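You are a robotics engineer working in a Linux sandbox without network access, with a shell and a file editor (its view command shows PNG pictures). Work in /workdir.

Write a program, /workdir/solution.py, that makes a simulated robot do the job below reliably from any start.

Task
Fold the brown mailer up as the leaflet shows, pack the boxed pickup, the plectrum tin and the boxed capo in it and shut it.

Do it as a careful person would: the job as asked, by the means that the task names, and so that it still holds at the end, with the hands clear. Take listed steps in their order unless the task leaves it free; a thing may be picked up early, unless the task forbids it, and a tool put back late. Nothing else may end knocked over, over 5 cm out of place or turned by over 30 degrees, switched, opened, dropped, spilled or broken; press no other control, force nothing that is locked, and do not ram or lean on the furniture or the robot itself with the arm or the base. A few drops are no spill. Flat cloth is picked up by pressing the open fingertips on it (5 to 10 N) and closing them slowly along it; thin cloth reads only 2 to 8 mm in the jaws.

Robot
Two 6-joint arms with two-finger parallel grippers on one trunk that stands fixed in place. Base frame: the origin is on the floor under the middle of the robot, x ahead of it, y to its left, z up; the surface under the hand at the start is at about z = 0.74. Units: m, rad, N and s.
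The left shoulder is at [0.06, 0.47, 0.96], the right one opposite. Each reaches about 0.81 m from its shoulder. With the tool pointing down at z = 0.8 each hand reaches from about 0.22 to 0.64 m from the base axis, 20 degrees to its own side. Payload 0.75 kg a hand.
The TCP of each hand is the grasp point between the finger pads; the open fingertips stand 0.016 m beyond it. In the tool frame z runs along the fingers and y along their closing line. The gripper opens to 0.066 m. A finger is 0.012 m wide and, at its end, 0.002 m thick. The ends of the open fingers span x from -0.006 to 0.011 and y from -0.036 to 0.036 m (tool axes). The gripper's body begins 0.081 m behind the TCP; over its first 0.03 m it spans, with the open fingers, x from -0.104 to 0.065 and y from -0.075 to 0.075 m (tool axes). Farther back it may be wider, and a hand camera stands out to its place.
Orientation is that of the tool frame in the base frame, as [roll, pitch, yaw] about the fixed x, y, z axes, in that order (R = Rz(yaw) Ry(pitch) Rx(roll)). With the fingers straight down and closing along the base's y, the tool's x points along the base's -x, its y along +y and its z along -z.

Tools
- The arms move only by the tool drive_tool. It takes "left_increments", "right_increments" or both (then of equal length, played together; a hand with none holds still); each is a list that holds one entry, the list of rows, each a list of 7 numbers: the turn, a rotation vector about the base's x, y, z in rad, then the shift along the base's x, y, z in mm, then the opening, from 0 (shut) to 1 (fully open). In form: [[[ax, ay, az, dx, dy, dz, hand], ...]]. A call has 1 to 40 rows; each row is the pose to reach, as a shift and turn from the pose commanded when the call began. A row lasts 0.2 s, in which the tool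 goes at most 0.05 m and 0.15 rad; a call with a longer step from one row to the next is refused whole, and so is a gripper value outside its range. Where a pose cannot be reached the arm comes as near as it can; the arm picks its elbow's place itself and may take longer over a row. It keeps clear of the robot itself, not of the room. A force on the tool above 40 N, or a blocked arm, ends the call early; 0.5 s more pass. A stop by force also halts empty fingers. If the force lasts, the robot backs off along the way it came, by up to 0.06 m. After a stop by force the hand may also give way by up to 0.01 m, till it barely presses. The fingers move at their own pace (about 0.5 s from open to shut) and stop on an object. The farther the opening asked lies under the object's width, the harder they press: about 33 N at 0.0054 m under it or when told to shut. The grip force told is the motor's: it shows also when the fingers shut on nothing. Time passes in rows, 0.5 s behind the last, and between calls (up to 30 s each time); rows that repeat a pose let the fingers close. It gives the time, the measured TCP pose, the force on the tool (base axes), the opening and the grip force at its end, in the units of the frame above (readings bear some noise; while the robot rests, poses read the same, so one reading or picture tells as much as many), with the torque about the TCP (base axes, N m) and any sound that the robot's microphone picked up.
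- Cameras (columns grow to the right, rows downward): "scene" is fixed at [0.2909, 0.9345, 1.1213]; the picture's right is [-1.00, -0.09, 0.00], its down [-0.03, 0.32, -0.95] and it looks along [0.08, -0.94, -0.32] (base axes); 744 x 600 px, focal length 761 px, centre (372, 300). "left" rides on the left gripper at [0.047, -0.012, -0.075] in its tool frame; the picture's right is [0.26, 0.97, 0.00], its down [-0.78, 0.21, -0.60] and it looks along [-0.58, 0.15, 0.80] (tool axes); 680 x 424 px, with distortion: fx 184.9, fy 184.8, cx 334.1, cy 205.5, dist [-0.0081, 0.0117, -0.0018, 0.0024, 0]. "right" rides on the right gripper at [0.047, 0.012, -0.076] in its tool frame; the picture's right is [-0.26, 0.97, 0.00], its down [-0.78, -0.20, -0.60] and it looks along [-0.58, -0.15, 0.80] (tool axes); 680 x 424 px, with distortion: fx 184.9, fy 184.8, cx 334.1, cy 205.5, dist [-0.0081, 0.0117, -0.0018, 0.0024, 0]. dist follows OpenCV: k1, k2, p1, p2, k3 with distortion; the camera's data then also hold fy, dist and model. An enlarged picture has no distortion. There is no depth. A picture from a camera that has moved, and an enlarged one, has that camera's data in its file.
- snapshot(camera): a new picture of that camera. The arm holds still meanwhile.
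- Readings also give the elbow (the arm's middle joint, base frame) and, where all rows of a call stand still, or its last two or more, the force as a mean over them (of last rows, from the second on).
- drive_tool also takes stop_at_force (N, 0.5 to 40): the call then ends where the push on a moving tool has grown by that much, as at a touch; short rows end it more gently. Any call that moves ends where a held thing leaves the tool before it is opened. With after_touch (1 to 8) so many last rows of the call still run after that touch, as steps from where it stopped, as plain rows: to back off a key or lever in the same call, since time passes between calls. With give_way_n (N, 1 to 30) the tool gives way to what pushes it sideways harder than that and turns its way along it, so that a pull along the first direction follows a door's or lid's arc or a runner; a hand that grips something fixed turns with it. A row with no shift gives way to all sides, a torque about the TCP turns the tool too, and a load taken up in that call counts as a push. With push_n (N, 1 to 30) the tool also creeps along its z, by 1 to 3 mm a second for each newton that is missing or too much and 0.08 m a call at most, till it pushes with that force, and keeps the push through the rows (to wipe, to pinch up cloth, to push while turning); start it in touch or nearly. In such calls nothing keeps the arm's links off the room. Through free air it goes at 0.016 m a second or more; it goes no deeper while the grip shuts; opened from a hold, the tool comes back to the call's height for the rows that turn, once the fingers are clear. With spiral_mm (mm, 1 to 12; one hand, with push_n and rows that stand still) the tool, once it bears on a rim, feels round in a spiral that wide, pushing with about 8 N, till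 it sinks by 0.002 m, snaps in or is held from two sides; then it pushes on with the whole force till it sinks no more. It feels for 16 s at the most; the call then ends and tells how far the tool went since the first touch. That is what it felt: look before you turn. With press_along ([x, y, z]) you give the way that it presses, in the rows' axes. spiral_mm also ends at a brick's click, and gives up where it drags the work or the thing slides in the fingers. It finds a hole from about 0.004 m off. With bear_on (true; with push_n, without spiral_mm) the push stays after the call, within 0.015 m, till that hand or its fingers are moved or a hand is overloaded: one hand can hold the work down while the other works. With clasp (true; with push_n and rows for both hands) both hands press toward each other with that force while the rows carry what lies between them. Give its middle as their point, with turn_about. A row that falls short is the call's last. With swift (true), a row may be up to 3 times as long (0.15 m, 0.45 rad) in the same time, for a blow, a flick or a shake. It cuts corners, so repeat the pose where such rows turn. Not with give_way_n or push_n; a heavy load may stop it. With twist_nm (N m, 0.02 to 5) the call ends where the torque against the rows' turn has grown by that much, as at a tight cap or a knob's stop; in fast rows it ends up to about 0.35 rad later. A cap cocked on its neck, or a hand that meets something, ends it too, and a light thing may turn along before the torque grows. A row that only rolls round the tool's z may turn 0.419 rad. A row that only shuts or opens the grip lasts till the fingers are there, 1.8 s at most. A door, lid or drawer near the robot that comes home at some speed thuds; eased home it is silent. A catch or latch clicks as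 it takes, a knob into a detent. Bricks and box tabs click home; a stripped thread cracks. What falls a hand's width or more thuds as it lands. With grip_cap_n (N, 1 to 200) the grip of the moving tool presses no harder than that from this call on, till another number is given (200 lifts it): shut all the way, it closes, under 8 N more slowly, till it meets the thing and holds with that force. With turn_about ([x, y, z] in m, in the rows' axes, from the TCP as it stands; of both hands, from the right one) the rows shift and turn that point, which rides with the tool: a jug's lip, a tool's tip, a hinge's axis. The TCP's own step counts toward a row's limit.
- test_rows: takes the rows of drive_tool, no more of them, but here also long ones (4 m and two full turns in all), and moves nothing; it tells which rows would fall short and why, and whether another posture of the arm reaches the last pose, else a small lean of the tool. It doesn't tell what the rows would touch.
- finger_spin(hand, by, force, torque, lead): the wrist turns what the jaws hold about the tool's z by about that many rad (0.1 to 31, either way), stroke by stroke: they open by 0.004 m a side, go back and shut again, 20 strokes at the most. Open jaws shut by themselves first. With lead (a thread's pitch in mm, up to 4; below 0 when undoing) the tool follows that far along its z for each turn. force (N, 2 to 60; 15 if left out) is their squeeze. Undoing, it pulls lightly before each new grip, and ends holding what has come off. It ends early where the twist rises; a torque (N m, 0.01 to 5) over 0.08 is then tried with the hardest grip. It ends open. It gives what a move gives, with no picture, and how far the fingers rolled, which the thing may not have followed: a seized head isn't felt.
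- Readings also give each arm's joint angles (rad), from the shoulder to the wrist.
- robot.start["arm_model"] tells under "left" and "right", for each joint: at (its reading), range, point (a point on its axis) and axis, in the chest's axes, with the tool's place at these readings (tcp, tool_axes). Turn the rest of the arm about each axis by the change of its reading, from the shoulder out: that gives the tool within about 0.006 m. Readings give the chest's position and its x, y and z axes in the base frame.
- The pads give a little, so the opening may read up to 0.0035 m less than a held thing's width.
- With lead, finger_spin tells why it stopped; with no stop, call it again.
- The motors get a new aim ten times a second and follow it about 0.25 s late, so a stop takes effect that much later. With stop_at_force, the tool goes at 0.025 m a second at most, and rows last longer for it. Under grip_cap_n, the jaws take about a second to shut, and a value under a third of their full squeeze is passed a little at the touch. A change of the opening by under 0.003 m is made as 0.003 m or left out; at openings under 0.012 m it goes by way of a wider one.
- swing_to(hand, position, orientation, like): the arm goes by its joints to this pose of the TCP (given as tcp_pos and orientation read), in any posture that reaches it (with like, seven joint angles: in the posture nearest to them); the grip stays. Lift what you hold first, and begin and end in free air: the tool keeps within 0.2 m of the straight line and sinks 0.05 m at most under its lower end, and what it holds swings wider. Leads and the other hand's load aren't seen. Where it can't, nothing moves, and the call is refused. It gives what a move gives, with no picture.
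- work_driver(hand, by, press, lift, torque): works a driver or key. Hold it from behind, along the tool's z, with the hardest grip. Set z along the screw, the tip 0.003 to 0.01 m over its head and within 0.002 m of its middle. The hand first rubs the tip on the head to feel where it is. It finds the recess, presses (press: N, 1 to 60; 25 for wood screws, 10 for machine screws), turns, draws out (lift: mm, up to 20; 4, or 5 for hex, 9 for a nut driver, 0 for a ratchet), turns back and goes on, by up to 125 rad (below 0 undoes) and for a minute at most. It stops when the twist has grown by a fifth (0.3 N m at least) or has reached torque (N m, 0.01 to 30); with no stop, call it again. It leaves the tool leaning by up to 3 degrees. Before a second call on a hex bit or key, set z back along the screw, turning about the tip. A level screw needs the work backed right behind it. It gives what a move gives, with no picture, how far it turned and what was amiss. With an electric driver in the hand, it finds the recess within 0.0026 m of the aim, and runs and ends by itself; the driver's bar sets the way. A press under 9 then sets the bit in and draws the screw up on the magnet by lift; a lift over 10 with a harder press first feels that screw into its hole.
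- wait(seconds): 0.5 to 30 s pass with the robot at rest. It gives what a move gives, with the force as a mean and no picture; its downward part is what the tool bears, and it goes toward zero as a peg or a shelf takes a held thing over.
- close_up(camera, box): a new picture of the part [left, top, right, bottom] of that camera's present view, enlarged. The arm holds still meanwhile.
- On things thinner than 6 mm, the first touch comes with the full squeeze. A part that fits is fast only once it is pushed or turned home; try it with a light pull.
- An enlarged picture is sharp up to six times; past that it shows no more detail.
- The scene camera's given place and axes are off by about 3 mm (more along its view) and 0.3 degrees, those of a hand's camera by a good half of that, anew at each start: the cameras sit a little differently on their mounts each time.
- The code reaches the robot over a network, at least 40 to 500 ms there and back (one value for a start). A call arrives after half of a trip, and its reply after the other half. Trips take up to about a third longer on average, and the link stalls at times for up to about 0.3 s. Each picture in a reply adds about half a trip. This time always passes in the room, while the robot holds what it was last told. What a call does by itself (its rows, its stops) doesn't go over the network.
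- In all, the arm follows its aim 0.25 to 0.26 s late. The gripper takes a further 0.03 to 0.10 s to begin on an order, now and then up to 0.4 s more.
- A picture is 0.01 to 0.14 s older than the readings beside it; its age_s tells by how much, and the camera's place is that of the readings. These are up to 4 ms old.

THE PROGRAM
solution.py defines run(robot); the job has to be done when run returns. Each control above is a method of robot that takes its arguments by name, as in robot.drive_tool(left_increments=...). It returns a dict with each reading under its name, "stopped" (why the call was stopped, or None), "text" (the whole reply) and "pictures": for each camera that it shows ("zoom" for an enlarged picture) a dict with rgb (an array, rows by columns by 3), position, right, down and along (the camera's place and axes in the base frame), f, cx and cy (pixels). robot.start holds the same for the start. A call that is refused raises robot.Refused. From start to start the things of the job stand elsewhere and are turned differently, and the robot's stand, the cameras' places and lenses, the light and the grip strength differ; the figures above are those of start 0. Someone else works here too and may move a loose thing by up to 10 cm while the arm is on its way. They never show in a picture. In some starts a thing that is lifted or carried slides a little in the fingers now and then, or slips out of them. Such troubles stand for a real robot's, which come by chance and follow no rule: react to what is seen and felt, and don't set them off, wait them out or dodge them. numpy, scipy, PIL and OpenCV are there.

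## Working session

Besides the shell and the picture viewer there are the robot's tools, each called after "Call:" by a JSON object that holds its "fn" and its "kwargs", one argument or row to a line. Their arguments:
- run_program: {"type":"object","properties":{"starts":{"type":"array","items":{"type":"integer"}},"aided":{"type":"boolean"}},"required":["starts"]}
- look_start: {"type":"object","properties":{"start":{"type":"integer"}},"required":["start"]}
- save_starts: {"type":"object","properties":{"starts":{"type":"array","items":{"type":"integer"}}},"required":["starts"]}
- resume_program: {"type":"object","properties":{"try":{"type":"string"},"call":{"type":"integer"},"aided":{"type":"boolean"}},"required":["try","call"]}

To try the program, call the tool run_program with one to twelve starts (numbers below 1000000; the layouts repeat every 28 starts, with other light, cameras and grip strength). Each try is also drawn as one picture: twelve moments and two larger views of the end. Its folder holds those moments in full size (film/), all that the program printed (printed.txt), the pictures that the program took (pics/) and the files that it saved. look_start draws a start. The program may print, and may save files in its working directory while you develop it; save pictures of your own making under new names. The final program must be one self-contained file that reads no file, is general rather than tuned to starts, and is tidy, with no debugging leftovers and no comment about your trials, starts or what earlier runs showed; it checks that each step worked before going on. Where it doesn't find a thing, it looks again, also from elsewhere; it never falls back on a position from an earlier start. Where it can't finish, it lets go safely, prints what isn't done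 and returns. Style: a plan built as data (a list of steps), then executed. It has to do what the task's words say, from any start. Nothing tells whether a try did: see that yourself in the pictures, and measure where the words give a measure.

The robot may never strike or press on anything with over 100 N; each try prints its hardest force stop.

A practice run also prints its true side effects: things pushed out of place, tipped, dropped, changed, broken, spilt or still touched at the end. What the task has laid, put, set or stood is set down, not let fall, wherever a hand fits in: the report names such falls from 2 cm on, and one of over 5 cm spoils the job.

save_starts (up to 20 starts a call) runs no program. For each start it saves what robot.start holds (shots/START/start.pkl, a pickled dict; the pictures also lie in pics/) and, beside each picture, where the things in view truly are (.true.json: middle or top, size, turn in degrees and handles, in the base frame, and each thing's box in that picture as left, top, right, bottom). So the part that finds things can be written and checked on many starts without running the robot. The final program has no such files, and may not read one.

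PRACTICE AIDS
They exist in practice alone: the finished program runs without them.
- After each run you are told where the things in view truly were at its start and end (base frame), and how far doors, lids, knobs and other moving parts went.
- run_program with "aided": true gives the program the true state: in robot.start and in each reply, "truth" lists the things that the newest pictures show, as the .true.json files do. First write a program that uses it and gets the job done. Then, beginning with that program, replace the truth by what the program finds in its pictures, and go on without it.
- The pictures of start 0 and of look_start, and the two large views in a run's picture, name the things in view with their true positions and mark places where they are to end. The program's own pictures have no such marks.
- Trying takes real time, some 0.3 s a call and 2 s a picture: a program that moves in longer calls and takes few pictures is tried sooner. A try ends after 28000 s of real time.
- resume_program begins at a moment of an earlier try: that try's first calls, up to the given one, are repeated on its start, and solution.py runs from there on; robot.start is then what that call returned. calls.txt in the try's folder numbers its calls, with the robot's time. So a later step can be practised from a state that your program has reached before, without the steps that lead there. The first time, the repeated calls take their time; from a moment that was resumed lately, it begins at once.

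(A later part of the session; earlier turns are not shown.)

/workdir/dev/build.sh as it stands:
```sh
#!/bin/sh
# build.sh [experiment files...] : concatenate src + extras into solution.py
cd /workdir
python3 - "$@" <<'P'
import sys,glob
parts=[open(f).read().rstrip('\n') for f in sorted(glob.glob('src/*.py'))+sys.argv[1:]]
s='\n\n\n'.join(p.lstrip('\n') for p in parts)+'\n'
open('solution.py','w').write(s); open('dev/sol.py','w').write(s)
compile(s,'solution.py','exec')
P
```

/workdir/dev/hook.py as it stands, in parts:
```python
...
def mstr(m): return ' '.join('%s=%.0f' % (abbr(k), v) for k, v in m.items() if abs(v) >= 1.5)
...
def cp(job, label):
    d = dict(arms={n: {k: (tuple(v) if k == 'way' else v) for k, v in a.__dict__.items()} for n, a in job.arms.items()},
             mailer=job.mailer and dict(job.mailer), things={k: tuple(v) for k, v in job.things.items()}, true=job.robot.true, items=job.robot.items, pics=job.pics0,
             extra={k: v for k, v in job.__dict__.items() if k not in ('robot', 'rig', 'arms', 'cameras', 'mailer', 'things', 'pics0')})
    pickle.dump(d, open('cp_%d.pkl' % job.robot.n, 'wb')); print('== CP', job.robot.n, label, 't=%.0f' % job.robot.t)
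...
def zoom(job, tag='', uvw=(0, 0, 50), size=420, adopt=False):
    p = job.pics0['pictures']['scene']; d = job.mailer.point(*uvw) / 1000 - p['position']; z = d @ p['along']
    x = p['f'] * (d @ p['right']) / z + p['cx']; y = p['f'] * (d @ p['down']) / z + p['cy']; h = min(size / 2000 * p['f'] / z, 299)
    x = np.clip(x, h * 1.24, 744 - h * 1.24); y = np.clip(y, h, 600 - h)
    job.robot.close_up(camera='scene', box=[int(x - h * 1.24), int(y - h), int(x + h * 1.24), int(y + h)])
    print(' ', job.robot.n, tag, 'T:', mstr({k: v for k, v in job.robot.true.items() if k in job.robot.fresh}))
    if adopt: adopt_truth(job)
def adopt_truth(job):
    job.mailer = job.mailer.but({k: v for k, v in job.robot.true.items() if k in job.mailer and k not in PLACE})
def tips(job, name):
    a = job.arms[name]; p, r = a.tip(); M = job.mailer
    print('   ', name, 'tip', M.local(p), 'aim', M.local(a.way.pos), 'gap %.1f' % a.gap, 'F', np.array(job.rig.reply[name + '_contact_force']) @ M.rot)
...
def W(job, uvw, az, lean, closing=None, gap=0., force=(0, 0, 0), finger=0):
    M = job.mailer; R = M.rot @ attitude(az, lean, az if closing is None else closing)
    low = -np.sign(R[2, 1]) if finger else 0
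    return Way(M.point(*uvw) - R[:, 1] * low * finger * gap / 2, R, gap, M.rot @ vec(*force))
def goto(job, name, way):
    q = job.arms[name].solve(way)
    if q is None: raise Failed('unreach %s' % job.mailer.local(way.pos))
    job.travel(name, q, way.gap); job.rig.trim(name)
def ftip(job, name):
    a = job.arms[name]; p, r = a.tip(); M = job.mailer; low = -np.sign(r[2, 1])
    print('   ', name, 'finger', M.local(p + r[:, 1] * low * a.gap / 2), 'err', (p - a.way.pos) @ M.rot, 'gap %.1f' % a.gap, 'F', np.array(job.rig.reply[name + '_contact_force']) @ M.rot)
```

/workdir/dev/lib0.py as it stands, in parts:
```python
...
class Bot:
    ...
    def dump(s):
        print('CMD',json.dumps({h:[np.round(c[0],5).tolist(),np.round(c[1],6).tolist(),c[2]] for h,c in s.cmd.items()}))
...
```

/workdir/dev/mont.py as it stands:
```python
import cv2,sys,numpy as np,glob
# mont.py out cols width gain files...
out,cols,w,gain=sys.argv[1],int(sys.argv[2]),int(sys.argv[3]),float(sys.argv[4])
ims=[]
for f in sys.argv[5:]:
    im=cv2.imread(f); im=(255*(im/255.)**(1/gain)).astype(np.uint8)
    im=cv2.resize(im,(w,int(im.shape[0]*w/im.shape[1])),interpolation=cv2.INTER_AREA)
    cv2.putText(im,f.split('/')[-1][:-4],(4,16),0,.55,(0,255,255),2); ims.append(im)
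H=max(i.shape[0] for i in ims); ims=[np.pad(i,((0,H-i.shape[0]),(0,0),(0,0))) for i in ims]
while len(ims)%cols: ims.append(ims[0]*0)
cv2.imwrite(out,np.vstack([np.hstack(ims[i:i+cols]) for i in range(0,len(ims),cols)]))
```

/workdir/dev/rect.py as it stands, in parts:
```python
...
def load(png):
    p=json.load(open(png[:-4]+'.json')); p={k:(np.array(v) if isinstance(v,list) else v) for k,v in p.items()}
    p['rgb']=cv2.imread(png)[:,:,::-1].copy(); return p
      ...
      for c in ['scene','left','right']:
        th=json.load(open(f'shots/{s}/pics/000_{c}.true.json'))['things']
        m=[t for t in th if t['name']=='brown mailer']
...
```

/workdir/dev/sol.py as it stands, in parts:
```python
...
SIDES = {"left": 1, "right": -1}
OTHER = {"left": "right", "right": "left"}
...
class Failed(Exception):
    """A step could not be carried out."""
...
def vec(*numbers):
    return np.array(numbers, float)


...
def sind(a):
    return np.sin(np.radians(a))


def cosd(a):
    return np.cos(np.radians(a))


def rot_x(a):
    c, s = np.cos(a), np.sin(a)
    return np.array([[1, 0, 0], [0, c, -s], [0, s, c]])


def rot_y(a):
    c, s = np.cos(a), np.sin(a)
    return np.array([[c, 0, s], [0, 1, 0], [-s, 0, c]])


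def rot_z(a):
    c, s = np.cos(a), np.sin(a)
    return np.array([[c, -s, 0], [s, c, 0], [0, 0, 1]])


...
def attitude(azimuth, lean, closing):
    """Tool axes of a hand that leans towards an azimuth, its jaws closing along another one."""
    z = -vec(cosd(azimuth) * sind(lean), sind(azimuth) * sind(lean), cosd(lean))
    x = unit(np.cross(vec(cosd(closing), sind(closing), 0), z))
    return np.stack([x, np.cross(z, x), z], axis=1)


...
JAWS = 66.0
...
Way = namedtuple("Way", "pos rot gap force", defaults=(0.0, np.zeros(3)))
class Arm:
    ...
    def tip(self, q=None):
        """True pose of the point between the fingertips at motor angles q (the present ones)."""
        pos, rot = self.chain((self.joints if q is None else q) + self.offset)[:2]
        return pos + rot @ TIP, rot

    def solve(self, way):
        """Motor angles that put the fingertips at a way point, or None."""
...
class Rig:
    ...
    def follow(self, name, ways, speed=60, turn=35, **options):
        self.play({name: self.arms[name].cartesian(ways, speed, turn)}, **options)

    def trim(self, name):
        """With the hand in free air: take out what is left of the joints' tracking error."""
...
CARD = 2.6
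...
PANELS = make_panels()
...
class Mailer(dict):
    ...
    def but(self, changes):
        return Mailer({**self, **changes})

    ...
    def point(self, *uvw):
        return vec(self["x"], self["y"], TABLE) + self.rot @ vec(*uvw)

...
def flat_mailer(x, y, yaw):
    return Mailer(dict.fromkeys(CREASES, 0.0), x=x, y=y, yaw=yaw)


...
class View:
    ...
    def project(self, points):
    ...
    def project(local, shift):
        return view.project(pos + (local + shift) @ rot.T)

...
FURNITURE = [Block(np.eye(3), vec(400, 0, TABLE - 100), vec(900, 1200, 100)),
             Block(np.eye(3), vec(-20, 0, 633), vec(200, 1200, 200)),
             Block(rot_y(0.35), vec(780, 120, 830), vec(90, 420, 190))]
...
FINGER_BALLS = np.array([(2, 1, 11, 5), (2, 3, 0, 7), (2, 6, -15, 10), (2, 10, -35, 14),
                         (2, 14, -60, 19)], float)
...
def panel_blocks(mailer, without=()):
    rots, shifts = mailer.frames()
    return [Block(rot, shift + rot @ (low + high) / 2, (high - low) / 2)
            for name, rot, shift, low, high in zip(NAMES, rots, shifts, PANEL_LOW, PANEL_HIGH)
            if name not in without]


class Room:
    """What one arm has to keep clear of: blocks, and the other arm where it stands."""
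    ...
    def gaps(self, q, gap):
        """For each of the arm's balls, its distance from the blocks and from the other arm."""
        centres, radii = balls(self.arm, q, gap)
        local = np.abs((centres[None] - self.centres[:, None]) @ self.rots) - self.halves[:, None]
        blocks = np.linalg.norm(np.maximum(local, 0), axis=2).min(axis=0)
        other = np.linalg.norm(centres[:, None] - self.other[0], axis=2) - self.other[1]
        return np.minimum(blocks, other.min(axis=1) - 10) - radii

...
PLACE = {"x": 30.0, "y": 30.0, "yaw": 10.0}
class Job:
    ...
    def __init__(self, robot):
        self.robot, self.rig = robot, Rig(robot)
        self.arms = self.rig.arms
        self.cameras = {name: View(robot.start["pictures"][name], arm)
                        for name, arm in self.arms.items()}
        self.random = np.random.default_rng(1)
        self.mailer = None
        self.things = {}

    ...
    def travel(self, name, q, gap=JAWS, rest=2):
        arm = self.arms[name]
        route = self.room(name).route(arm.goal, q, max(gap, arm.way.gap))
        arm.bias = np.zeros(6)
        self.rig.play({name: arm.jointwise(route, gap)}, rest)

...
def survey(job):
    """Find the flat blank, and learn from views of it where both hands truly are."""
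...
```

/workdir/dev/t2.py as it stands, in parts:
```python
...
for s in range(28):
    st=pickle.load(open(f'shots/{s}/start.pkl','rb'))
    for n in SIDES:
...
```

View /workdir/dev/m.png

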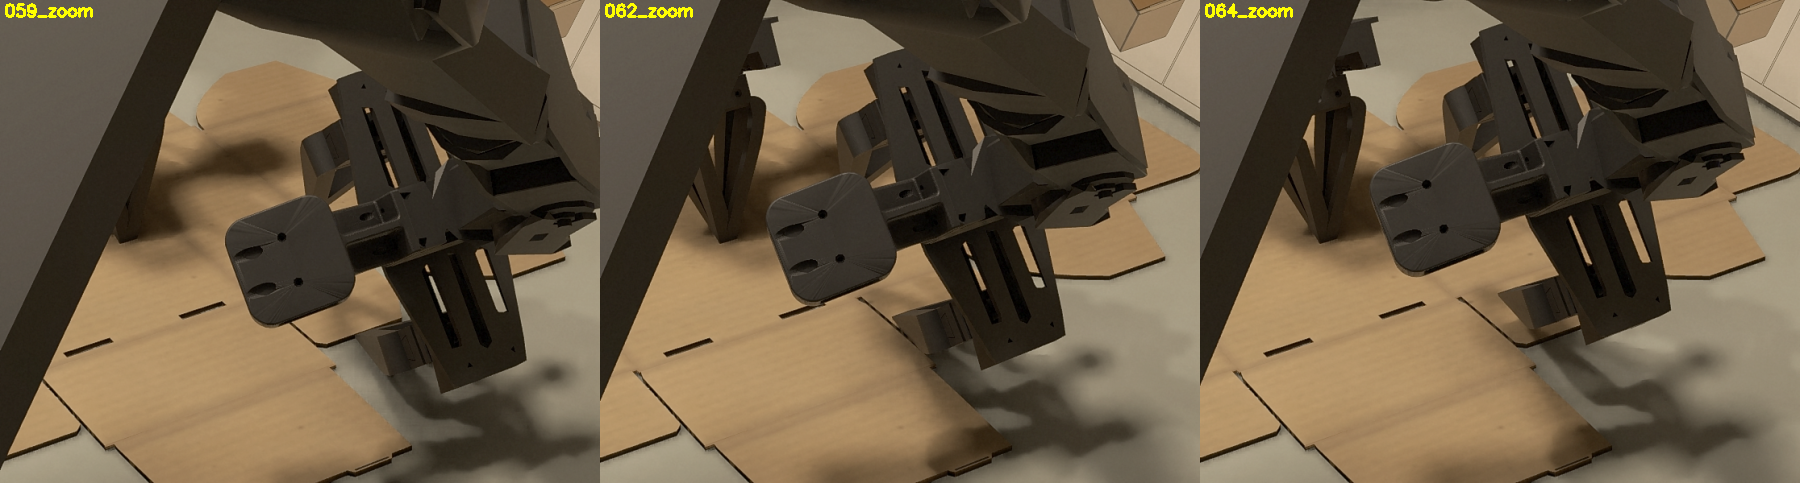

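```bash
cd /workdir && cat dev/e2.py; cat runs/005_start0/printed.txt | cut -c1-220 | tail -32
```

```text
def run(robot):
    t=time.time()
    b=Bot(robot); B=getbox(robot.start)
    Rr=frame(lean(-110,35),[1,0,0])
    Rl=frame(lean(90,50),[0,1,0])
    b.go(right=B.pose((0,-40,80),Rr),left=B.pose((0,270,80),Rl,1.,1)); b.show()
    b.go(right=B.pose((0,-40,-12),Rr),left=B.pose((0,270,-10),Rl,1.,1),v=.015,hold=2); b.show()
    zoom(b,B.p(0,200,40),.25)
    for v in (255,240,230,220):
        b.go(left=B.pose((0,v,-10),Rl,1.,1),v=.005); print(v,tip(b,B,'left',1),b.last['left_contact_force'])
        zoom(b,B.p(0,240,20),.15)
    for v,w in ((220,5),(220,20),(210,30),(190,50),(170,80)):
        b.go(left=B.pose((0,v,w),Rl,1.,1),v=.005); print(v,w,tip(b,B,'left',1),b.last['left_contact_force'])
        zoom(b,B.p(0,200,40),.25)
    print(time.time()-t, b.last['time_s'])
    b.dump()
 l p [0.3498 0.4032 0.8606] err [-3.5 -0.6  5. ] [-0.8  0.7  0.8] F [-6.4, -3.2, 2.1] gap 0.066
 r p [0.3042 0.0896 0.8284] err [-5.5 -5.4 -3.3] [-2.5  0.4 -0.4] F [-3.5, -9.3, 3.2] gap 0.0
 l p [0.3483 0.4037 0.7779] err [-5.  -0.1 12.3] [-1.7  1.1  0.9] F [-9.5, 1.9, 22.8] gap 0.0637
 r p [0.3107 0.1017 0.7629] err [ 1.   6.7 23.2] [ 0.5 -0.7  0.1] F [-5.8, -10.3, 20.0] gap 0.0
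    M[0.323, 0.155, 0.741] y-97.0 t0 LIW=0 ROW=0 LWT=0 FW=0 RFE=0 RWT=0 BW=0 RBE=0 LOW=0 RIW=0 LFE=0
255 [ -5.2 266.9   3. ] [-7.1, 16.9, 25.8]
    M[0.323, 0.155, 0.741] y-97.0 t0 LIW=0 ROW=0 LWT=0 FW=0 RFE=0 RWT=0 BW=0 RBE=0 LOW=0 RIW=0 LFE=0
240 [  2.2 260.    3. ] [-2.5, 17.3, 24.0]
    M[0.324, 0.155, 0.741] y-97.0 t0 LIW=0 LWT=0 ROW=0 LOW=0 FW=0 RFE=0 RWT=0 BW=0 RBE=0 LFE=0 RIW=0
230 [ 12.  258.2   3. ] [2.0, 21.0, 21.4]
    M[0.324, 0.155, 0.741] y-97.0 t0 LIW=-0 LWT=0 ROW=0 LOW=-0 FW=0 RFE=0 RWT=0 BW=0 RBE=0 LBE=0 RIW=-0
220 [ 15.7 253.5   3. ] [4.9, 23.5, 19.1]
    M[0.324, 0.15, 0.741] y-97.0 t0 LIW=0 LWT=0 ROW=0 LOW=0 FW=0 BW=-0 RFE=0 RWT=0 RBE=0 LBE=0 RIW=-0
220 5 [  6.  246.4   4.9] [7.0, 18.4, -6.5]
    M[0.323, 0.144, 0.741] y-96.0 t0 LIW=0 LWT=0 ROW=0 LOW=-0 FW=0 BW=0 RFE=0 RBE=0 RWT=0 LBE=0 LFE=0
220 20 [  5.5 243.6  21.5] [7.2, 16.3, -3.7]
    M[0.323, 0.144, 0.741] y-95.0 t0 LIW=8 LWT=6 ROW=0 FW=0 BW=0 LOW=-0 RFE=0 RBE=0 RWT=0 LBE=0 LFE=0
210 30 [  6.3 239.8  32.3] [3.5, 21.7, 1.5]
    M[0.323, 0.144, 0.741] y-96.0 t0 LIW=13 LWT=10 ROW=0 FW=0 BW=0 LOW=-0 RFE=0 RBE=0 RWT=0 LBE=0 LFE=0
190 50 [  8.7 214.2  59.8] [-0.4, 18.4, 18.5]
    M[0.324, 0.141, 0.741] y-96.0 t0 LIW=53 ROW=0 LWT=0 FW=0 BW=0 LOW=-0 RFE=0 RBE=0 RWT=-0 LBE=0 LFE=0
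170 80 [ -1.1 170.6  81.1] [6.6, -0.3, -6.5]
    M[0.324, 0.141, 0.741] y-96.0 t0 ROW=0 LIW=34 FW=0 BW=0 LWT=0 LOW=0 RFE=0 RBE=0 RWT=-0 LFE=0 LBE=0
41.3084135055542 19.9
CMD {"left": [[0.34111, 0.30454, 0.85556], [[-0.992546, 0.078336, -0.093357], [0.121869, 0.637996, -0.760334], [0.0, -0.766044, -0.642788]], 1.0], "right": [[0.3097, 0.09505, 0.73973], [[0.101808, 0.960119, 0.260398], [0
```

```bash
cd /workdir && cat >> dev/hook.py <<'E'
def hz(job, name, tag='', box=(200, 90, 470, 260)):
    job.robot.close_up(camera=name, box=list(box))
    print(' ', job.robot.n, tag, 'T:', mstr({k: v for k, v in job.robot.true.items() if k in job.robot.fresh}))
E
cat > dev/x.py <<'E'
RESUME = ('011_start2',41)
def experiment(job):
    F=job.rig.follow
    for lean,N in ((35,9),(20,9)):
        def S(v,w,f=(0,0,0),u=95): return W(job,(u,v,w),-90,lean,-90,66.,f,1)
        goto(job,'right',S(-158,25))
        F('right',[S(-158,0.5),S(-158,0.5,(0,0,-3))],speed=30); ftip(job,'right')
        F('right',[S(-151,0.5,(0,2,-3)),S(-151,0.5,(0,N,-2))],speed=20); ftip(job,'right'); hz(job,'right','push')
        for a in (5,15,40):
            F('right',[S(-94.8-56*cosd(a),56*sind(a),(0,N*cosd(a),-N*sind(a)))],speed=20); ftip(job,'right'); hz(job,'right','a%d'%a)
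        F('right',[S(-140,38),S(-165,20)],speed=40); hz(job,'right','rest')
        if job.robot.true['right back ear']>8: break
    cp(job,'ear set')
E
dev/build.sh dev/hook.py dev/x.py
```

```text
(no output)
```

Call:
{"fn": "resume_program", "kwargs": {
  "try": "011_start2",
  "call": 41,
  "aided": true
}}

```text
start 2: the program ran to its end; ended at 139 s after 26 calls; force stops 0; side effects: wj box is still touched; picture: runs/012_start2/film.png
truly, at the start (base frame, m): brown mailer middle [0.307, 0.152, 0.741], turned -79.0 degrees; boxed pickup middle [0.437, -0.263, 0.758], turned -101.0 degrees; brown mailer inside top [0.311, 0.153, 0.743], turned -79.0 degrees; plectrum tin middle [0.358, -0.243, 0.756], turned -110.0 degrees; boxed capo middle [0.282, -0.224, 0.756], turned -99.0 degrees; brown mailer back wall middle [0.402, 0.17, 0.741], turned to -0.0 degrees (shut 90.0, open 0.0); brown mailer right outer wall middle [0.331, 0.021, 0.741], turned to 0.0 degrees (shut 90.0, open 0.0); brown mailer right back ear middle [0.423, 0.049, 0.741], turned to 0.0 degrees (shut 90.0, open 0.0); brown mailer right wall top middle [0.338, -0.018, 0.741], turned to 0.0 degrees (shut 90.0, open 0.0); brown mailer front wall middle [0.212, 0.135, 0.741], turned to 0.0 degrees (shut 90.0, open 0.0); brown mailer right front ear middle [0.235, 0.014, 0.741], turned to -0.0 degrees (shut 90.0, open 0.0); brown mailer right inner wall middle [0.345, -0.055, 0.741], turned to 0.0 degrees (shut 90.0, open 0.0); brown mailer lid middle [0.496, 0.188, 0.741], turned to -0.0 degrees (shut 90.0, open 0.0); brown mailer right lid wing middle [0.517, 0.076, 0.741], turned to 0.0 degrees (shut 90.0, open 0.0); brown mailer left outer wall middle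 [0.282, 0.284, 0.741], turned to 0.0 degrees (shut 90.0, open 0.0); brown mailer left back ear middle [0.378, 0.29, 0.741], turned to 0.0 degrees (shut 90.0, open 0.0)
truly, at the end (base frame, m): brown mailer middle [0.308, 0.153, 0.741], turned -78.0 degrees; boxed pickup middle [0.437, -0.263, 0.758], turned -101.0 degrees; brown mailer inside top [0.312, 0.153, 0.743], turned -78.0 degrees; plectrum tin middle [0.358, -0.243, 0.756], turned -110.0 degrees; boxed capo middle [0.282, -0.224, 0.756], turned -99.0 degrees; brown mailer right back ear middle [0.426, 0.052, 0.746], turned to 9.6 degrees (shut 90.0, open 0.0); brown mailer back wall middle [0.403, 0.172, 0.741], turned to 0.0 degrees (shut 90.0, open 0.0); brown mailer right outer wall middle [0.335, 0.021, 0.742], turned to 0.0 degrees (shut 90.0, open 0.0); brown mailer right wall top middle [0.343, -0.017, 0.742], turned to -0.0 degrees (shut 90.0, open 0.0); brown mailer right lid wing middle [0.52, 0.081, 0.742], turned to 0.0 degrees (shut 90.0, open 0.0); brown mailer right inner wall middle [0.351, -0.054, 0.742], turned to -0.0 degrees (shut 90.0, open 0.0); brown mailer front wall middle [0.213, 0.133, 0.742], turned to 0.0 degrees (shut 90.0, open 0.0); brown mailer left back ear middle [0.376, 0.292, 0.742], turned to 0.0 degrees (shut 90.0, open 0.0); brown mailer left outer wall middle [0.28, 0.284, 0.742], turned to 0.0 degrees (shut 90.0, open 0.0); brown mailer lid middle [0.496, 0.192, 0.741], turned to 0.0 degrees (shut 90.0, open 0.0); brown mailer right front ear middle [0.239, 0.013, 0.742], turned to 0.0 degrees (shut 90.0, open 0.0)
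truly, parts that move: brown mailer back wall turns from 90 (shut) to 0 (open) degrees: -0 at the start, -0 to -0 on the way, 0 at the end; brown mailer right outer wall turns from 90 (shut) to 0 (open) degrees: 0 at the start, 0 to 0 on the way, 0 at the end; brown mailer right back ear turns from 90 (shut) to 0 (open) degrees: 0 at the start, 0 to 28.8 on the way, 9.6 at the end; brown mailer right wall top turns from 90 (shut) to 0 (open) degrees: 0 at the start, 0 to 0 on the way, -0 at the end; brown mailer front wall turns from 90 (shut) to 0 (open) degrees: 0 at the start, 0 to 0 on the way, 0 at the end; brown mailer right front ear turns from 90 (shut) to 0 (open) degrees: -0 at the start, -0 to -0 on the way, 0 at the end; brown mailer right inner wall turns from 90 (shut) to 0 (open) degrees: 0 at the start, 0 to 0 on the way, -0 at the end; brown mailer lid turns from 90 (shut) to 0 (open) degrees: -0 at the start, -0 to -0 on the way, 0 at the end
    right finger [  95.6 -158.9    0.9] err [ 0.6 -1.   0.5] gap 65.9 F [2.  0.8 4.6]
    right finger [  92.5 -151.     0.5] err [-2.6  0.1 -0.2] gap 65.9 F [ -7.7 -17.9   4.9]
  46 push T: x=308 y=151 yaw=11
    right finger [  93.2 -150.9    3.1] err [-1.8 -0.2 -1.9] gap 65.9 F [ 7.  -7.4 -6.7]
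  48 a5 T: x=308 y=151 yaw=11 RBE=3
    right finger [  60.4 -111.7   17. ] err [-36.6  36.7   2.9] gap 65.9 F [ 4.8  3.7 -6. ]
  50 a15 T: x=308 y=152 yaw=11
    right finger [  63.9 -109.7   32.7] err [-32.7  27.7  -3.2] gap 65.9 F [-3.5 -1.1 -3.9]
  52 a40 T: x=308 y=152 yaw=11
  54 rest T: x=308 y=152 yaw=11
    right finger [  94.6 -156.5   -0.1] err [-0.4  1.4 -0.5] gap 65.9 F [1.7 1.  9.3]
    right finger [  95.4 -149.    -0.4] err [ 0.5  2.  -0.9] gap 65.9 F [-16.5 -26.4   7.5]
  59 push T: x=308 y=152 yaw=11
    right finger [  96.1 -148.6   -0.3] err [ 1.1  1.9 -5.2] gap 65.9 F [ 5.6 -8.3 -5.3]
  61 a5 T: x=308 y=152 yaw=12
    right finger [  96.3 -147.9    6.8] err [ 1.1  1.  -7.8] gap 65.9 F [ 2.5 -9.7 -5.5]
  63 a15 T: x=308 y=152 yaw=12 RBE=7
    right finger [  96.1 -141.2   27.1] err [ 1.1 -3.4 -9.1] gap 65.9 F [-14.7 -22.7   5. ]
  65 a40 T: x=308 y=153 yaw=12 RBE=29
  67 rest T: x=308 y=153 yaw=12 RBE=10
== CP 67 ear set t=139
```

```bash
cd /workdir && python3 dev/mont.py dev/m.png 4 450 1.3 $(ls runs/012_start2/pics/*zoom*.png | sed -n '1,3p;6,10p')
```

```text
(no output)
```

View /workdir/dev/m.png

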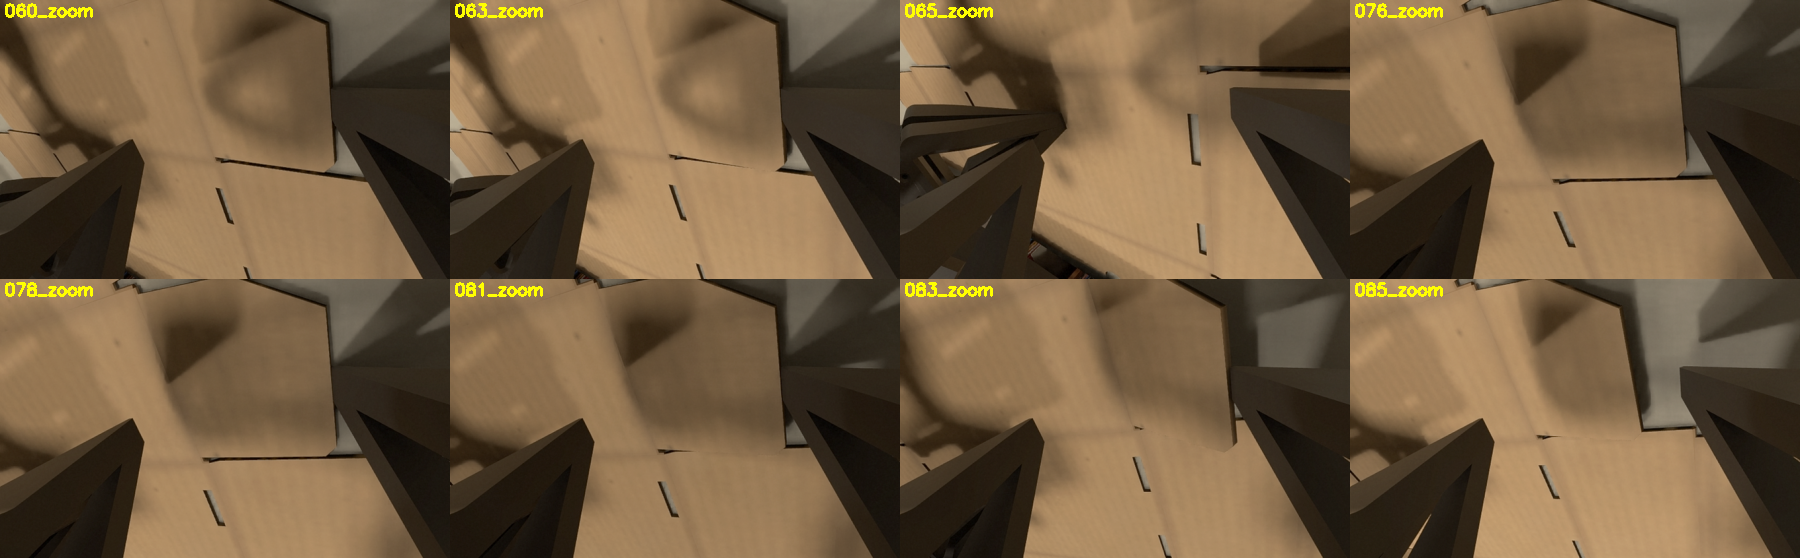

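View /workdir/dev/mosaic.png

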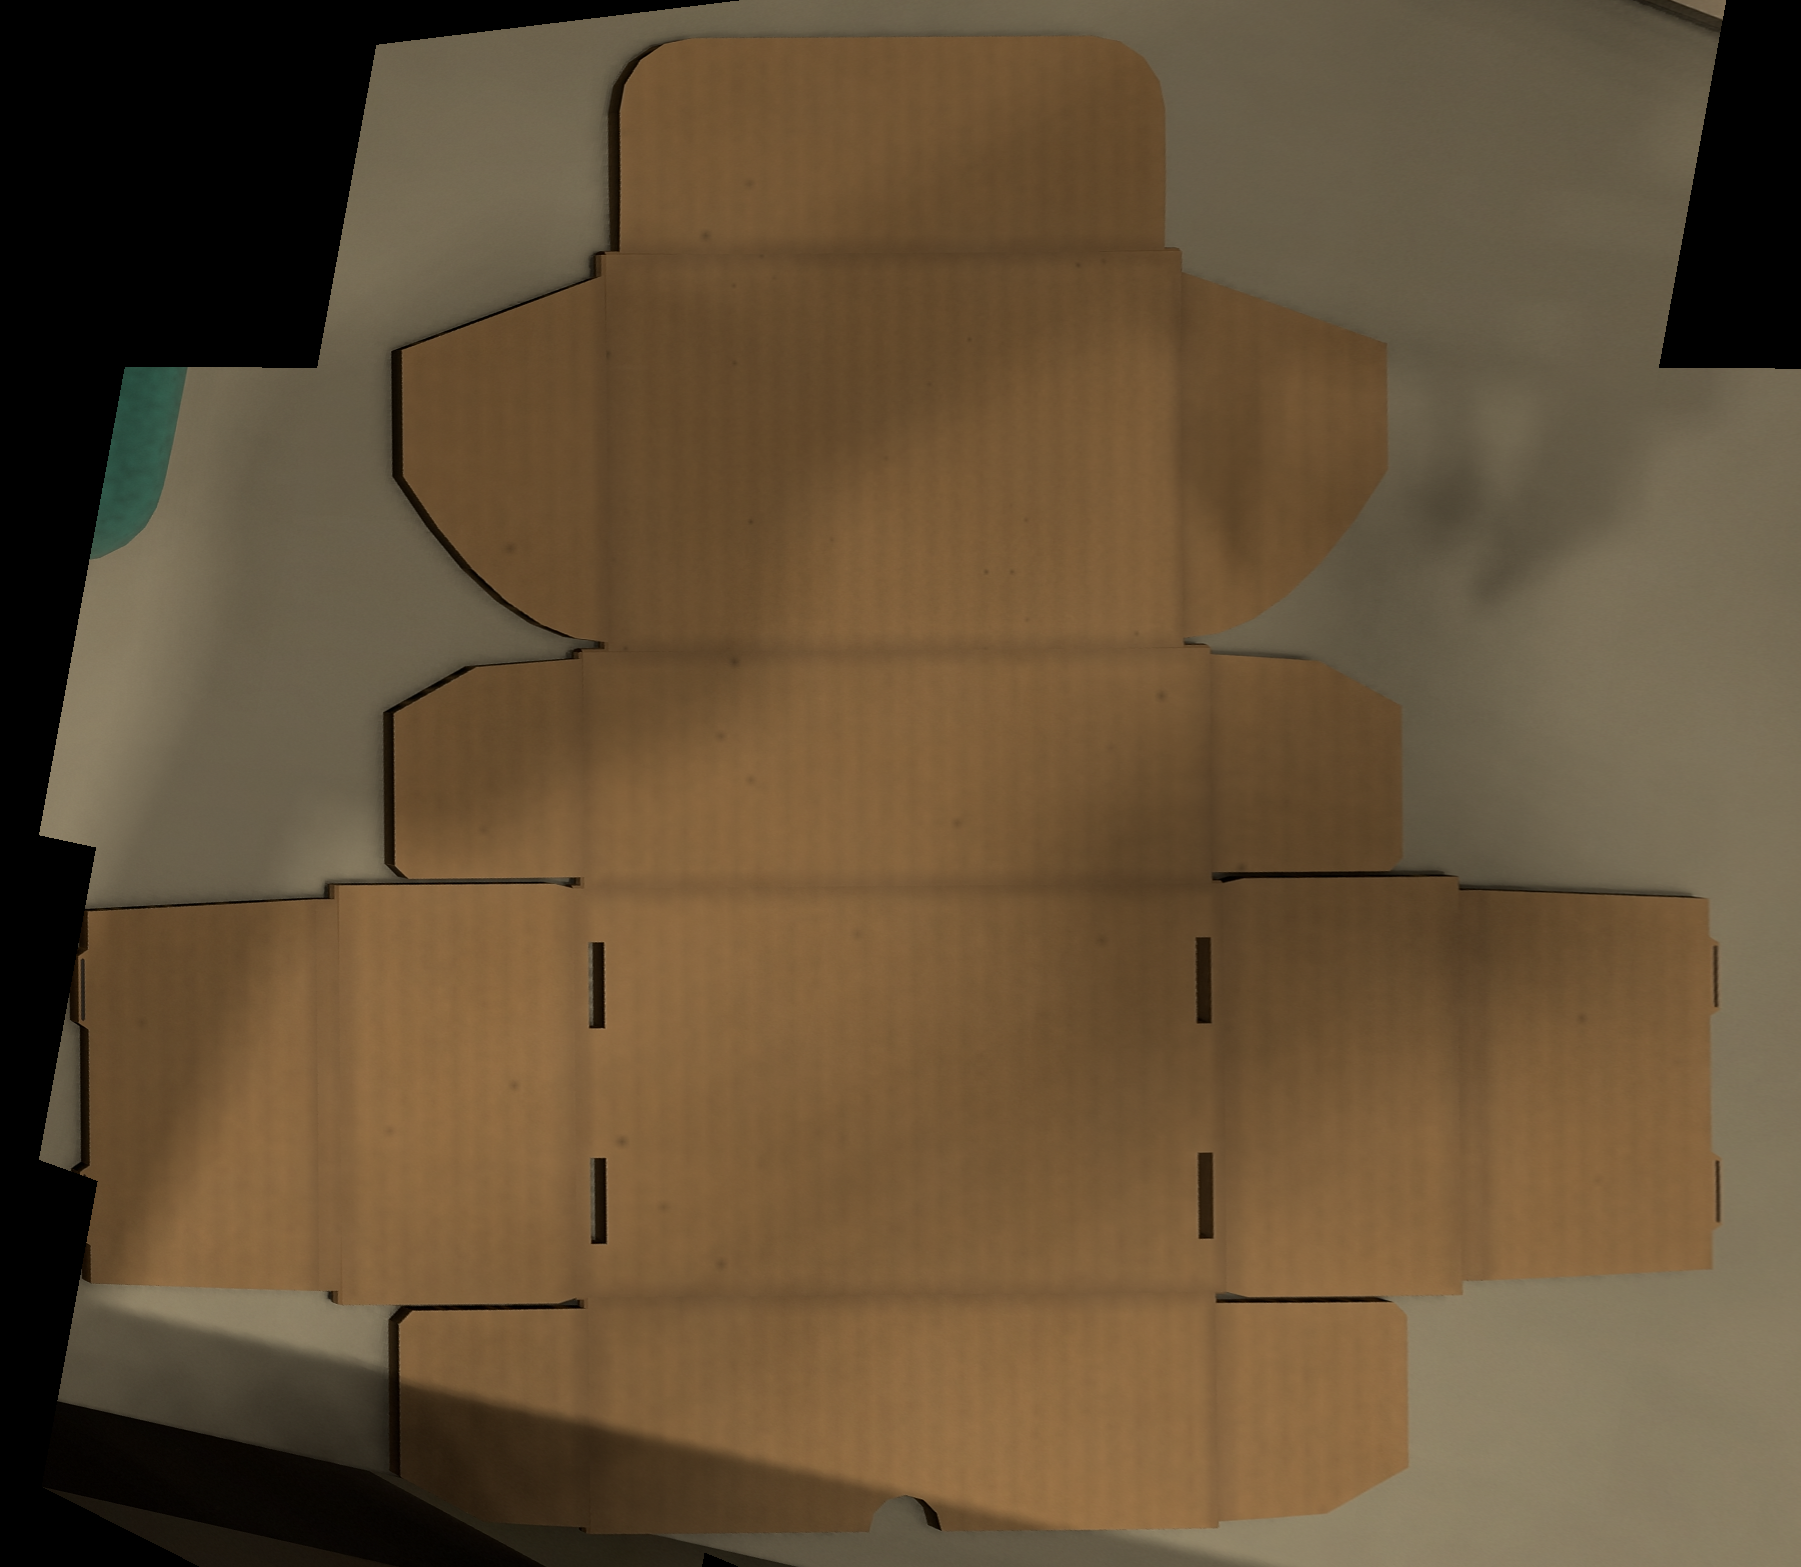

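```bash
cd /workdir && cat dev/mos.py
```

```text
import sys,glob; sys.path.insert(0,'dev')
from rect import *
acc=0;W=0
for f in sorted(glob.glob('runs/006_start11/pics/*zoom.png')):
    p=load(f); im=rect(p,[0.338,0.235],-77,xr=(-.14,.33),yr=(-.26,.28),res=.0003).astype(np.float32)
    yy,xx=np.mgrid[:600,:744]; w=(np.minimum(np.minimum(xx,743-xx),np.minimum(yy,599-yy))/300*255).astype(np.uint8)
    p['rgb']=np.dstack([w]*3); w=rect(p,[0.338,0.235],-77,xr=(-.14,.33),yr=(-.26,.28),res=.0003).astype(np.float32)**2
    acc=acc+im*w; W=W+w
im=(acc/(W+1e-3)).astype(np.uint8); cv2.imwrite('dev/mosaic.png',im[:,:,::-1])
cv2.imwrite('dev/r.png',grid(cv2.convertScaleAbs(im,alpha=1.5),xr=(-.14,.33),yr=(-.26,.28),res=.0003)[:,:,::-1])
```

```bash
cd /workdir && cat > dev/lay.py <<'E'
import sys,pickle,json; sys.path.insert(0,'dev')
from sol import *
from rect import project
tiles=[];L={}
G=np.stack(np.meshgrid(np.arange(800,100,-4.),np.arange(700,-480,-4.),[740.],indexing='ij'),-1)[:,:,0]
px=lambda P:np.int32(np.c_[(700-P[:,1])/4,(800-P[:,0])/4])
for s in range(28):
    st=pickle.load(open(f'shots/{s}/start.pkl','rb'))
    T={t['name']:t for c in ('scene','left','right') for t in json.load(open(f'shots/{s}/pics/000_{c}.true.json'))['things']}
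    ims=[]
    for c in('left','right','scene'):
        p={k:(np.array(v) if isinstance(v,(list,tuple)) else v) for k,v in st['pictures'][c].items()}
        uv=project(p,G/1000).astype(np.float32); ims.append(cv2.remap(p['rgb'],uv,None,1))
    im=ims[2].copy()
    for o in ims[1::-1]:
        m=o.astype(int).sum(2)>150; im[m]=o[m]
    m=T['brown mailer']; M=flat_mailer(m['centre'][0]*1000,m['centre'][1]*1000,m['yaw']+90); L[s]={'M':dict(M)}
    for n,P in PANELS.items(): cv2.polylines(im,[px(np.array([M.point(*a,0) for a in P.outline]))],True,(255,255,0))
    for n in('order board','boxed pickup','plectrum tin','boxed capo'):
        if n in T:
            t=T[n]; c=np.array(t['centre'])*1000; h=np.array(t['size'])*500; R=rot_z(np.radians(t['yaw'])); L[s][n]=(R,c,h)
            cv2.polylines(im,[px(np.array([c+R@(h*[a,b,0]) for a,b in((1,1),(1,-1),(-1,-1),(-1,1))]))],True,(255,0,255))
    cv2.putText(im,str(s),(3,16),0,.6,(0,255,255),2); tiles.append(np.pad(im,((0,3),(0,3),(0,0))))
tiles+=[tiles[0]*0]*2
cv2.imwrite('dev/m.png',np.vstack([np.hstack(tiles[i:i+6]) for i in range(0,30,6)])[:,:,::-1]); pickle.dump(L,open('dev/layouts.pkl','wb'))
E
python3 dev/lay.py
```

```text
(no output)
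```

View /workdir/dev/m.png

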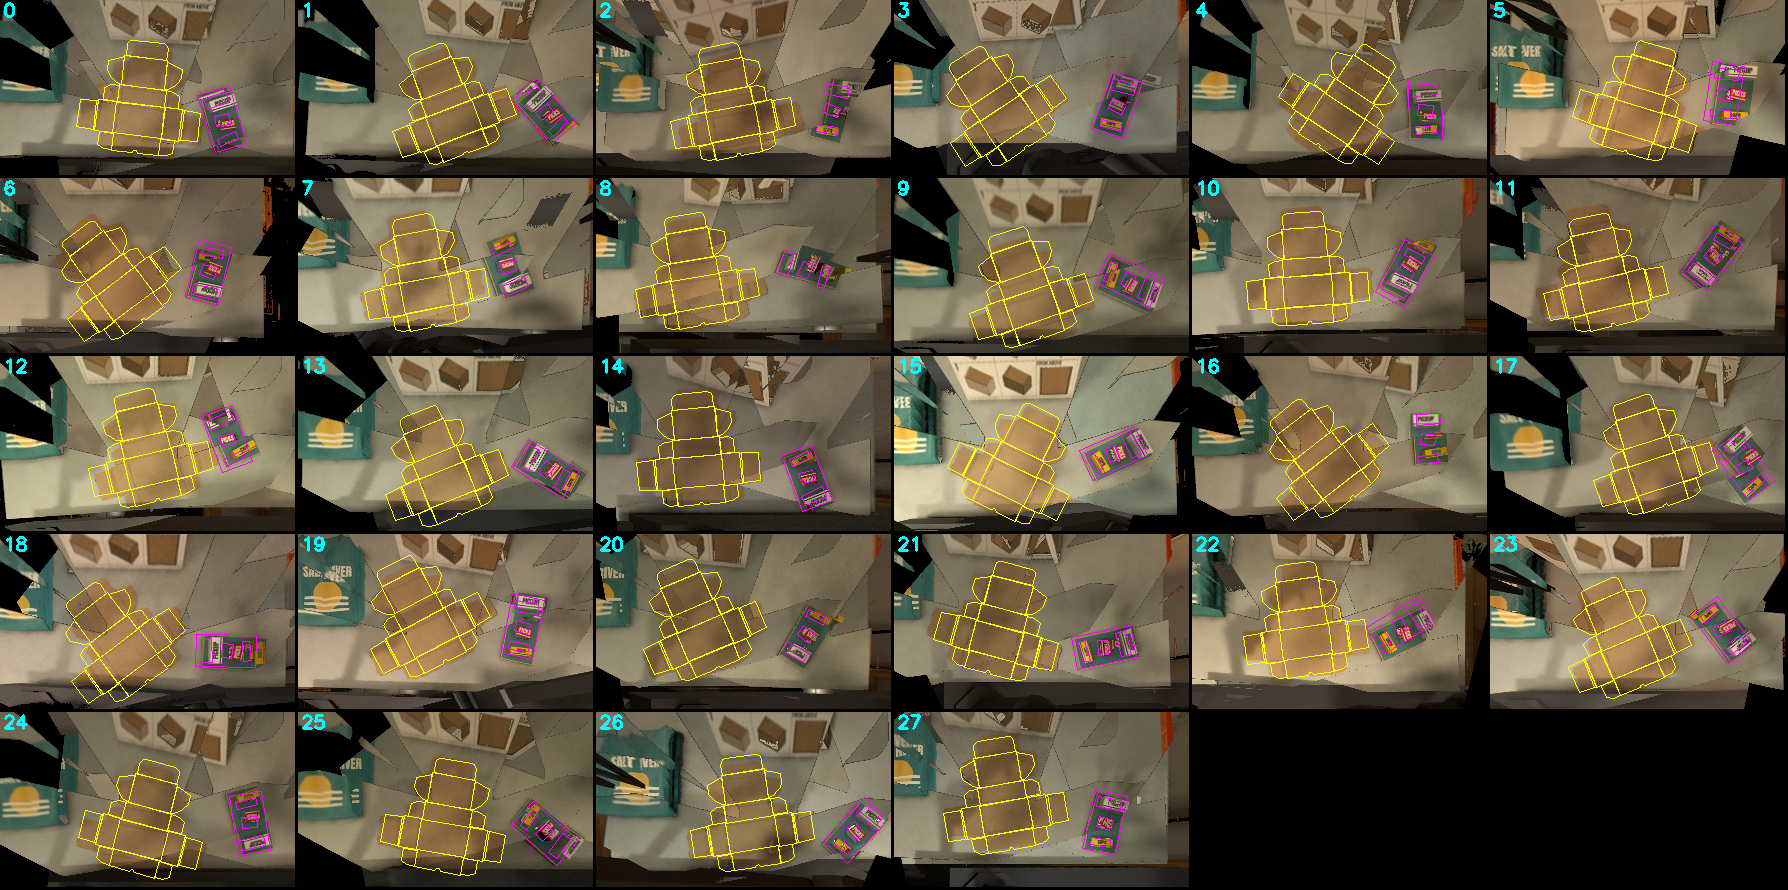

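```bash
cd /workdir && cat > src/g_stroke.py <<'E'
# ------------------------------------------------------------------ strokes

# One moment of a stroke: the hand's way point, and the mailer as it should then be.
Moment = namedtuple("Moment", "way mailer")
HALF_ROLL = np.diag([-1.0, -1.0, 1.0])


def at(mailer, place, rot, gap=0.0, finger=0, force=(0, 0, 0)):
    """A moment with the fingertips, or that of one finger, at a place; all in the mailer's axes."""
    rot = mailer.rot @ rot
    pos = mailer.point(*place) - rot[:, 1] * finger * gap / 2
    return Moment(Way(pos, rot, gap, mailer.rot @ vec(*force)), mailer)


def about_u(angle):
    return rot_x(np.radians(angle))


def about_v(angle):
    return rot_y(np.radians(angle))


def about_w(angle):
    return rot_z(np.radians(angle))


def rate(job, name, stroke):
    """How much room (mm) the arm has all along a stroke; far below zero where it falls short."""
    arm, other = job.arms[name], job.arms[OTHER[name]]
    worst, last = 30.0, None
    for way, mailer in stroke:
        q = arm.solve(way)
        if q is None or (last is not None and np.abs(q - last).max() > 1.3):
            return -1000.0
        around = Room(arm, other, FURNITURE[1:] + list(job.things.values())).gaps(q, way.gap)
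        below = Room(arm, other, FURNITURE[:1] + panel_blocks(mailer)).gaps(q, way.gap)
        joints = min((q - arm.limits[0]).min(), (arm.limits[1] - q).min(),
                     q[2] - arm.crook - 0.15) * 120
        worst, last = min(worst, around.min() + 5, below[len(FINGER_BALLS) * 2:].min() + 5, joints), q
    return worst


def best_stroke(job, name, strokes):
    """Of strokes in order of preference, each also with the hand rolled over, the roomiest."""
    best = (-np.inf, None)
    for rank, stroke in enumerate(strokes):
        rolled = [Moment(way._replace(rot=way.rot @ HALF_ROLL), mailer) for way, mailer in stroke]
        for option in (stroke, rolled):
            score = min(rate(job, name, option), 18) - rank * 0.7
            score -= 0 if score < -500 else abs(job.arms[name].solve(option[0].way)[5])
            best = max(best, (score, option), key=lambda pair: pair[0])
    if rate(job, name, best[1]) < 0:
        raise Failed(f"no room for the {name} hand")
    return best[1]


def begin_stroke(job, name, stroke):
    job.travel(name, job.arms[name].solve(stroke[0].way), stroke[0].way.gap)
    job.rig.trim(name)


def carry_on(job, name, moments, speed=50, **options):
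    job.rig.follow(name, [moment.way for moment in moments], speed, **options)
    job.mailer = moments[-1].mailer


def perform(job, name, strokes, speed=50):
    stroke = best_stroke(job, name, strokes)
    begin_stroke(job, name, stroke)
    carry_on(job, name, stroke[1:], speed)


def hold_down(job, name, places, newtons=12):
    """Press the mailer on the table with the shut fingers, at one of some places."""
    m, side = job.mailer, SIDES[name]
    perform(job, name, (
        [at(m, (u, v, height), attitude(azimuth * side, lean, closing), force=(0, 0, -force))
         for height, force in ((30, 0), (CARD, 0), (CARD, newtons))]
        for u, v in places for lean in (25, 40, 10, 52) for azimuth in (100, 125)
        for closing in (azimuth * side, azimuth * side + 90)))


def let_go(job, name, rise=30):
    """Ease off, and draw the hand back along its fingers."""
    way = job.arms[name].way._replace(force=np.zeros(3))
    job.rig.follow(name, [way, way._replace(pos=way.pos - way.rot[:, 2] * rise)], rest=0)


def slide(job, name, x, y, yaw, place=(0, 0)):
    """Press the open fingers on the base and slide the mailer to another place."""
    m = job.mailer
    path = [m.but({key: m[key] + t * (goal - m[key]) for key, goal in zip(PLACE, (x, y, yaw))})
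            for t in np.linspace(0, 1, 5)]

    def stroke(rot):
        return ([at(m, (*place, height), rot, JAWS) for height in (30, CARD)]
                + [at(there, (*place, CARD), rot, JAWS, force=(0, 0, -5)) for there in path])

    perform(job, name, (stroke(attitude(azimuth, lean, azimuth + 90)) for lean in (0, 15, 30)
                        for azimuth in (180, 90 * SIDES[name])), speed=40)
    let_go(job, name)
E
cat >> dev/hook.py <<'E'
def sync(job):
    "adopt truth incl. place, keeping the calibration's own offset"
    t = job.robot.true
    if not hasattr(job, 'gauge'): job.gauge = {k: job.mailer[k] - t[k] for k in PLACE}
    adopt_truth(job); job.mailer = job.mailer.but({k: t[k] + job.gauge[k] for k in PLACE})
def watch(job, name, moments, speed=50, cam=None, every=1):
    for i in range(0, len(moments), every):
        carry_on(job, name, moments[i:i + every], speed)
        a = job.arms[name]; print('    err', (a.tip()[0] - a.way.pos) @ job.mailer.rot, 'gap %.0f' % a.gap, end='')
        if cam == 'scene': zoom(job, '%d' % (i + every - 1))
        else:
            job.robot.snapshot(camera=cam or name); print(' ', job.robot.n, i + every - 1, 'T:', mstr({k: v for k, v in job.robot.true.items() if k in job.robot.fresh}))
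E
cat > dev/x.py <<'E'
RESUME = ('011_start2',39)
def raise_back(m, lean=42, N=6, v=-111):
    def S(a, r, f=0., down=0., w=0., tilt=6):
        mm = m.but({'back': a})
        return at(mm, (61.5 + r*cosd(a), v, r*sind(a)+w), about_v(tilt) @ attitude(-90, lean, 0), JAWS, 1, (-f*cosd(a), 0, -f*sind(a)-down))
    k=vec(0,1,0)*3.5
    st=[S(0,75,w=25),S(0,75,w=3),S(0,75,w=3,down=2),S(0,68,2,2,w=3),S(0,68,N,1,w=3)]
    st+=[S(a,68,f,w=3*cosd(a)) for a,f in ((10,N),(20,N),(30,N*.7),(40,N*.4),(50,1))]
    st+=[S(a,r,0,tilt=t) for a,r,t in ((60,64,6),(75,58,3),(90,55,0),(100,55,-10),(110,55,-20))]
    return st
def experiment(job):
    sync(job)
    slide(job,'left',312,150,0); zoom(job,'slid'); tips(job,'left'); sync(job)
    hold_down(job,'left',[(-20,-70),(-30,-50)]); tips(job,'left')
    cp(job,'held')
    st=best_stroke(job,'right',[raise_back(job.mailer)]); print(rate(job,'right',st))
    begin_stroke(job,'right',st)
    watch(job,'right',st[1:5],25,every=4)
    watch(job,'right',st[5:],30,every=2)
    zoom(job,'end')
E
dev/build.sh dev/hook.py dev/x.py
```

```text
(no output)
```

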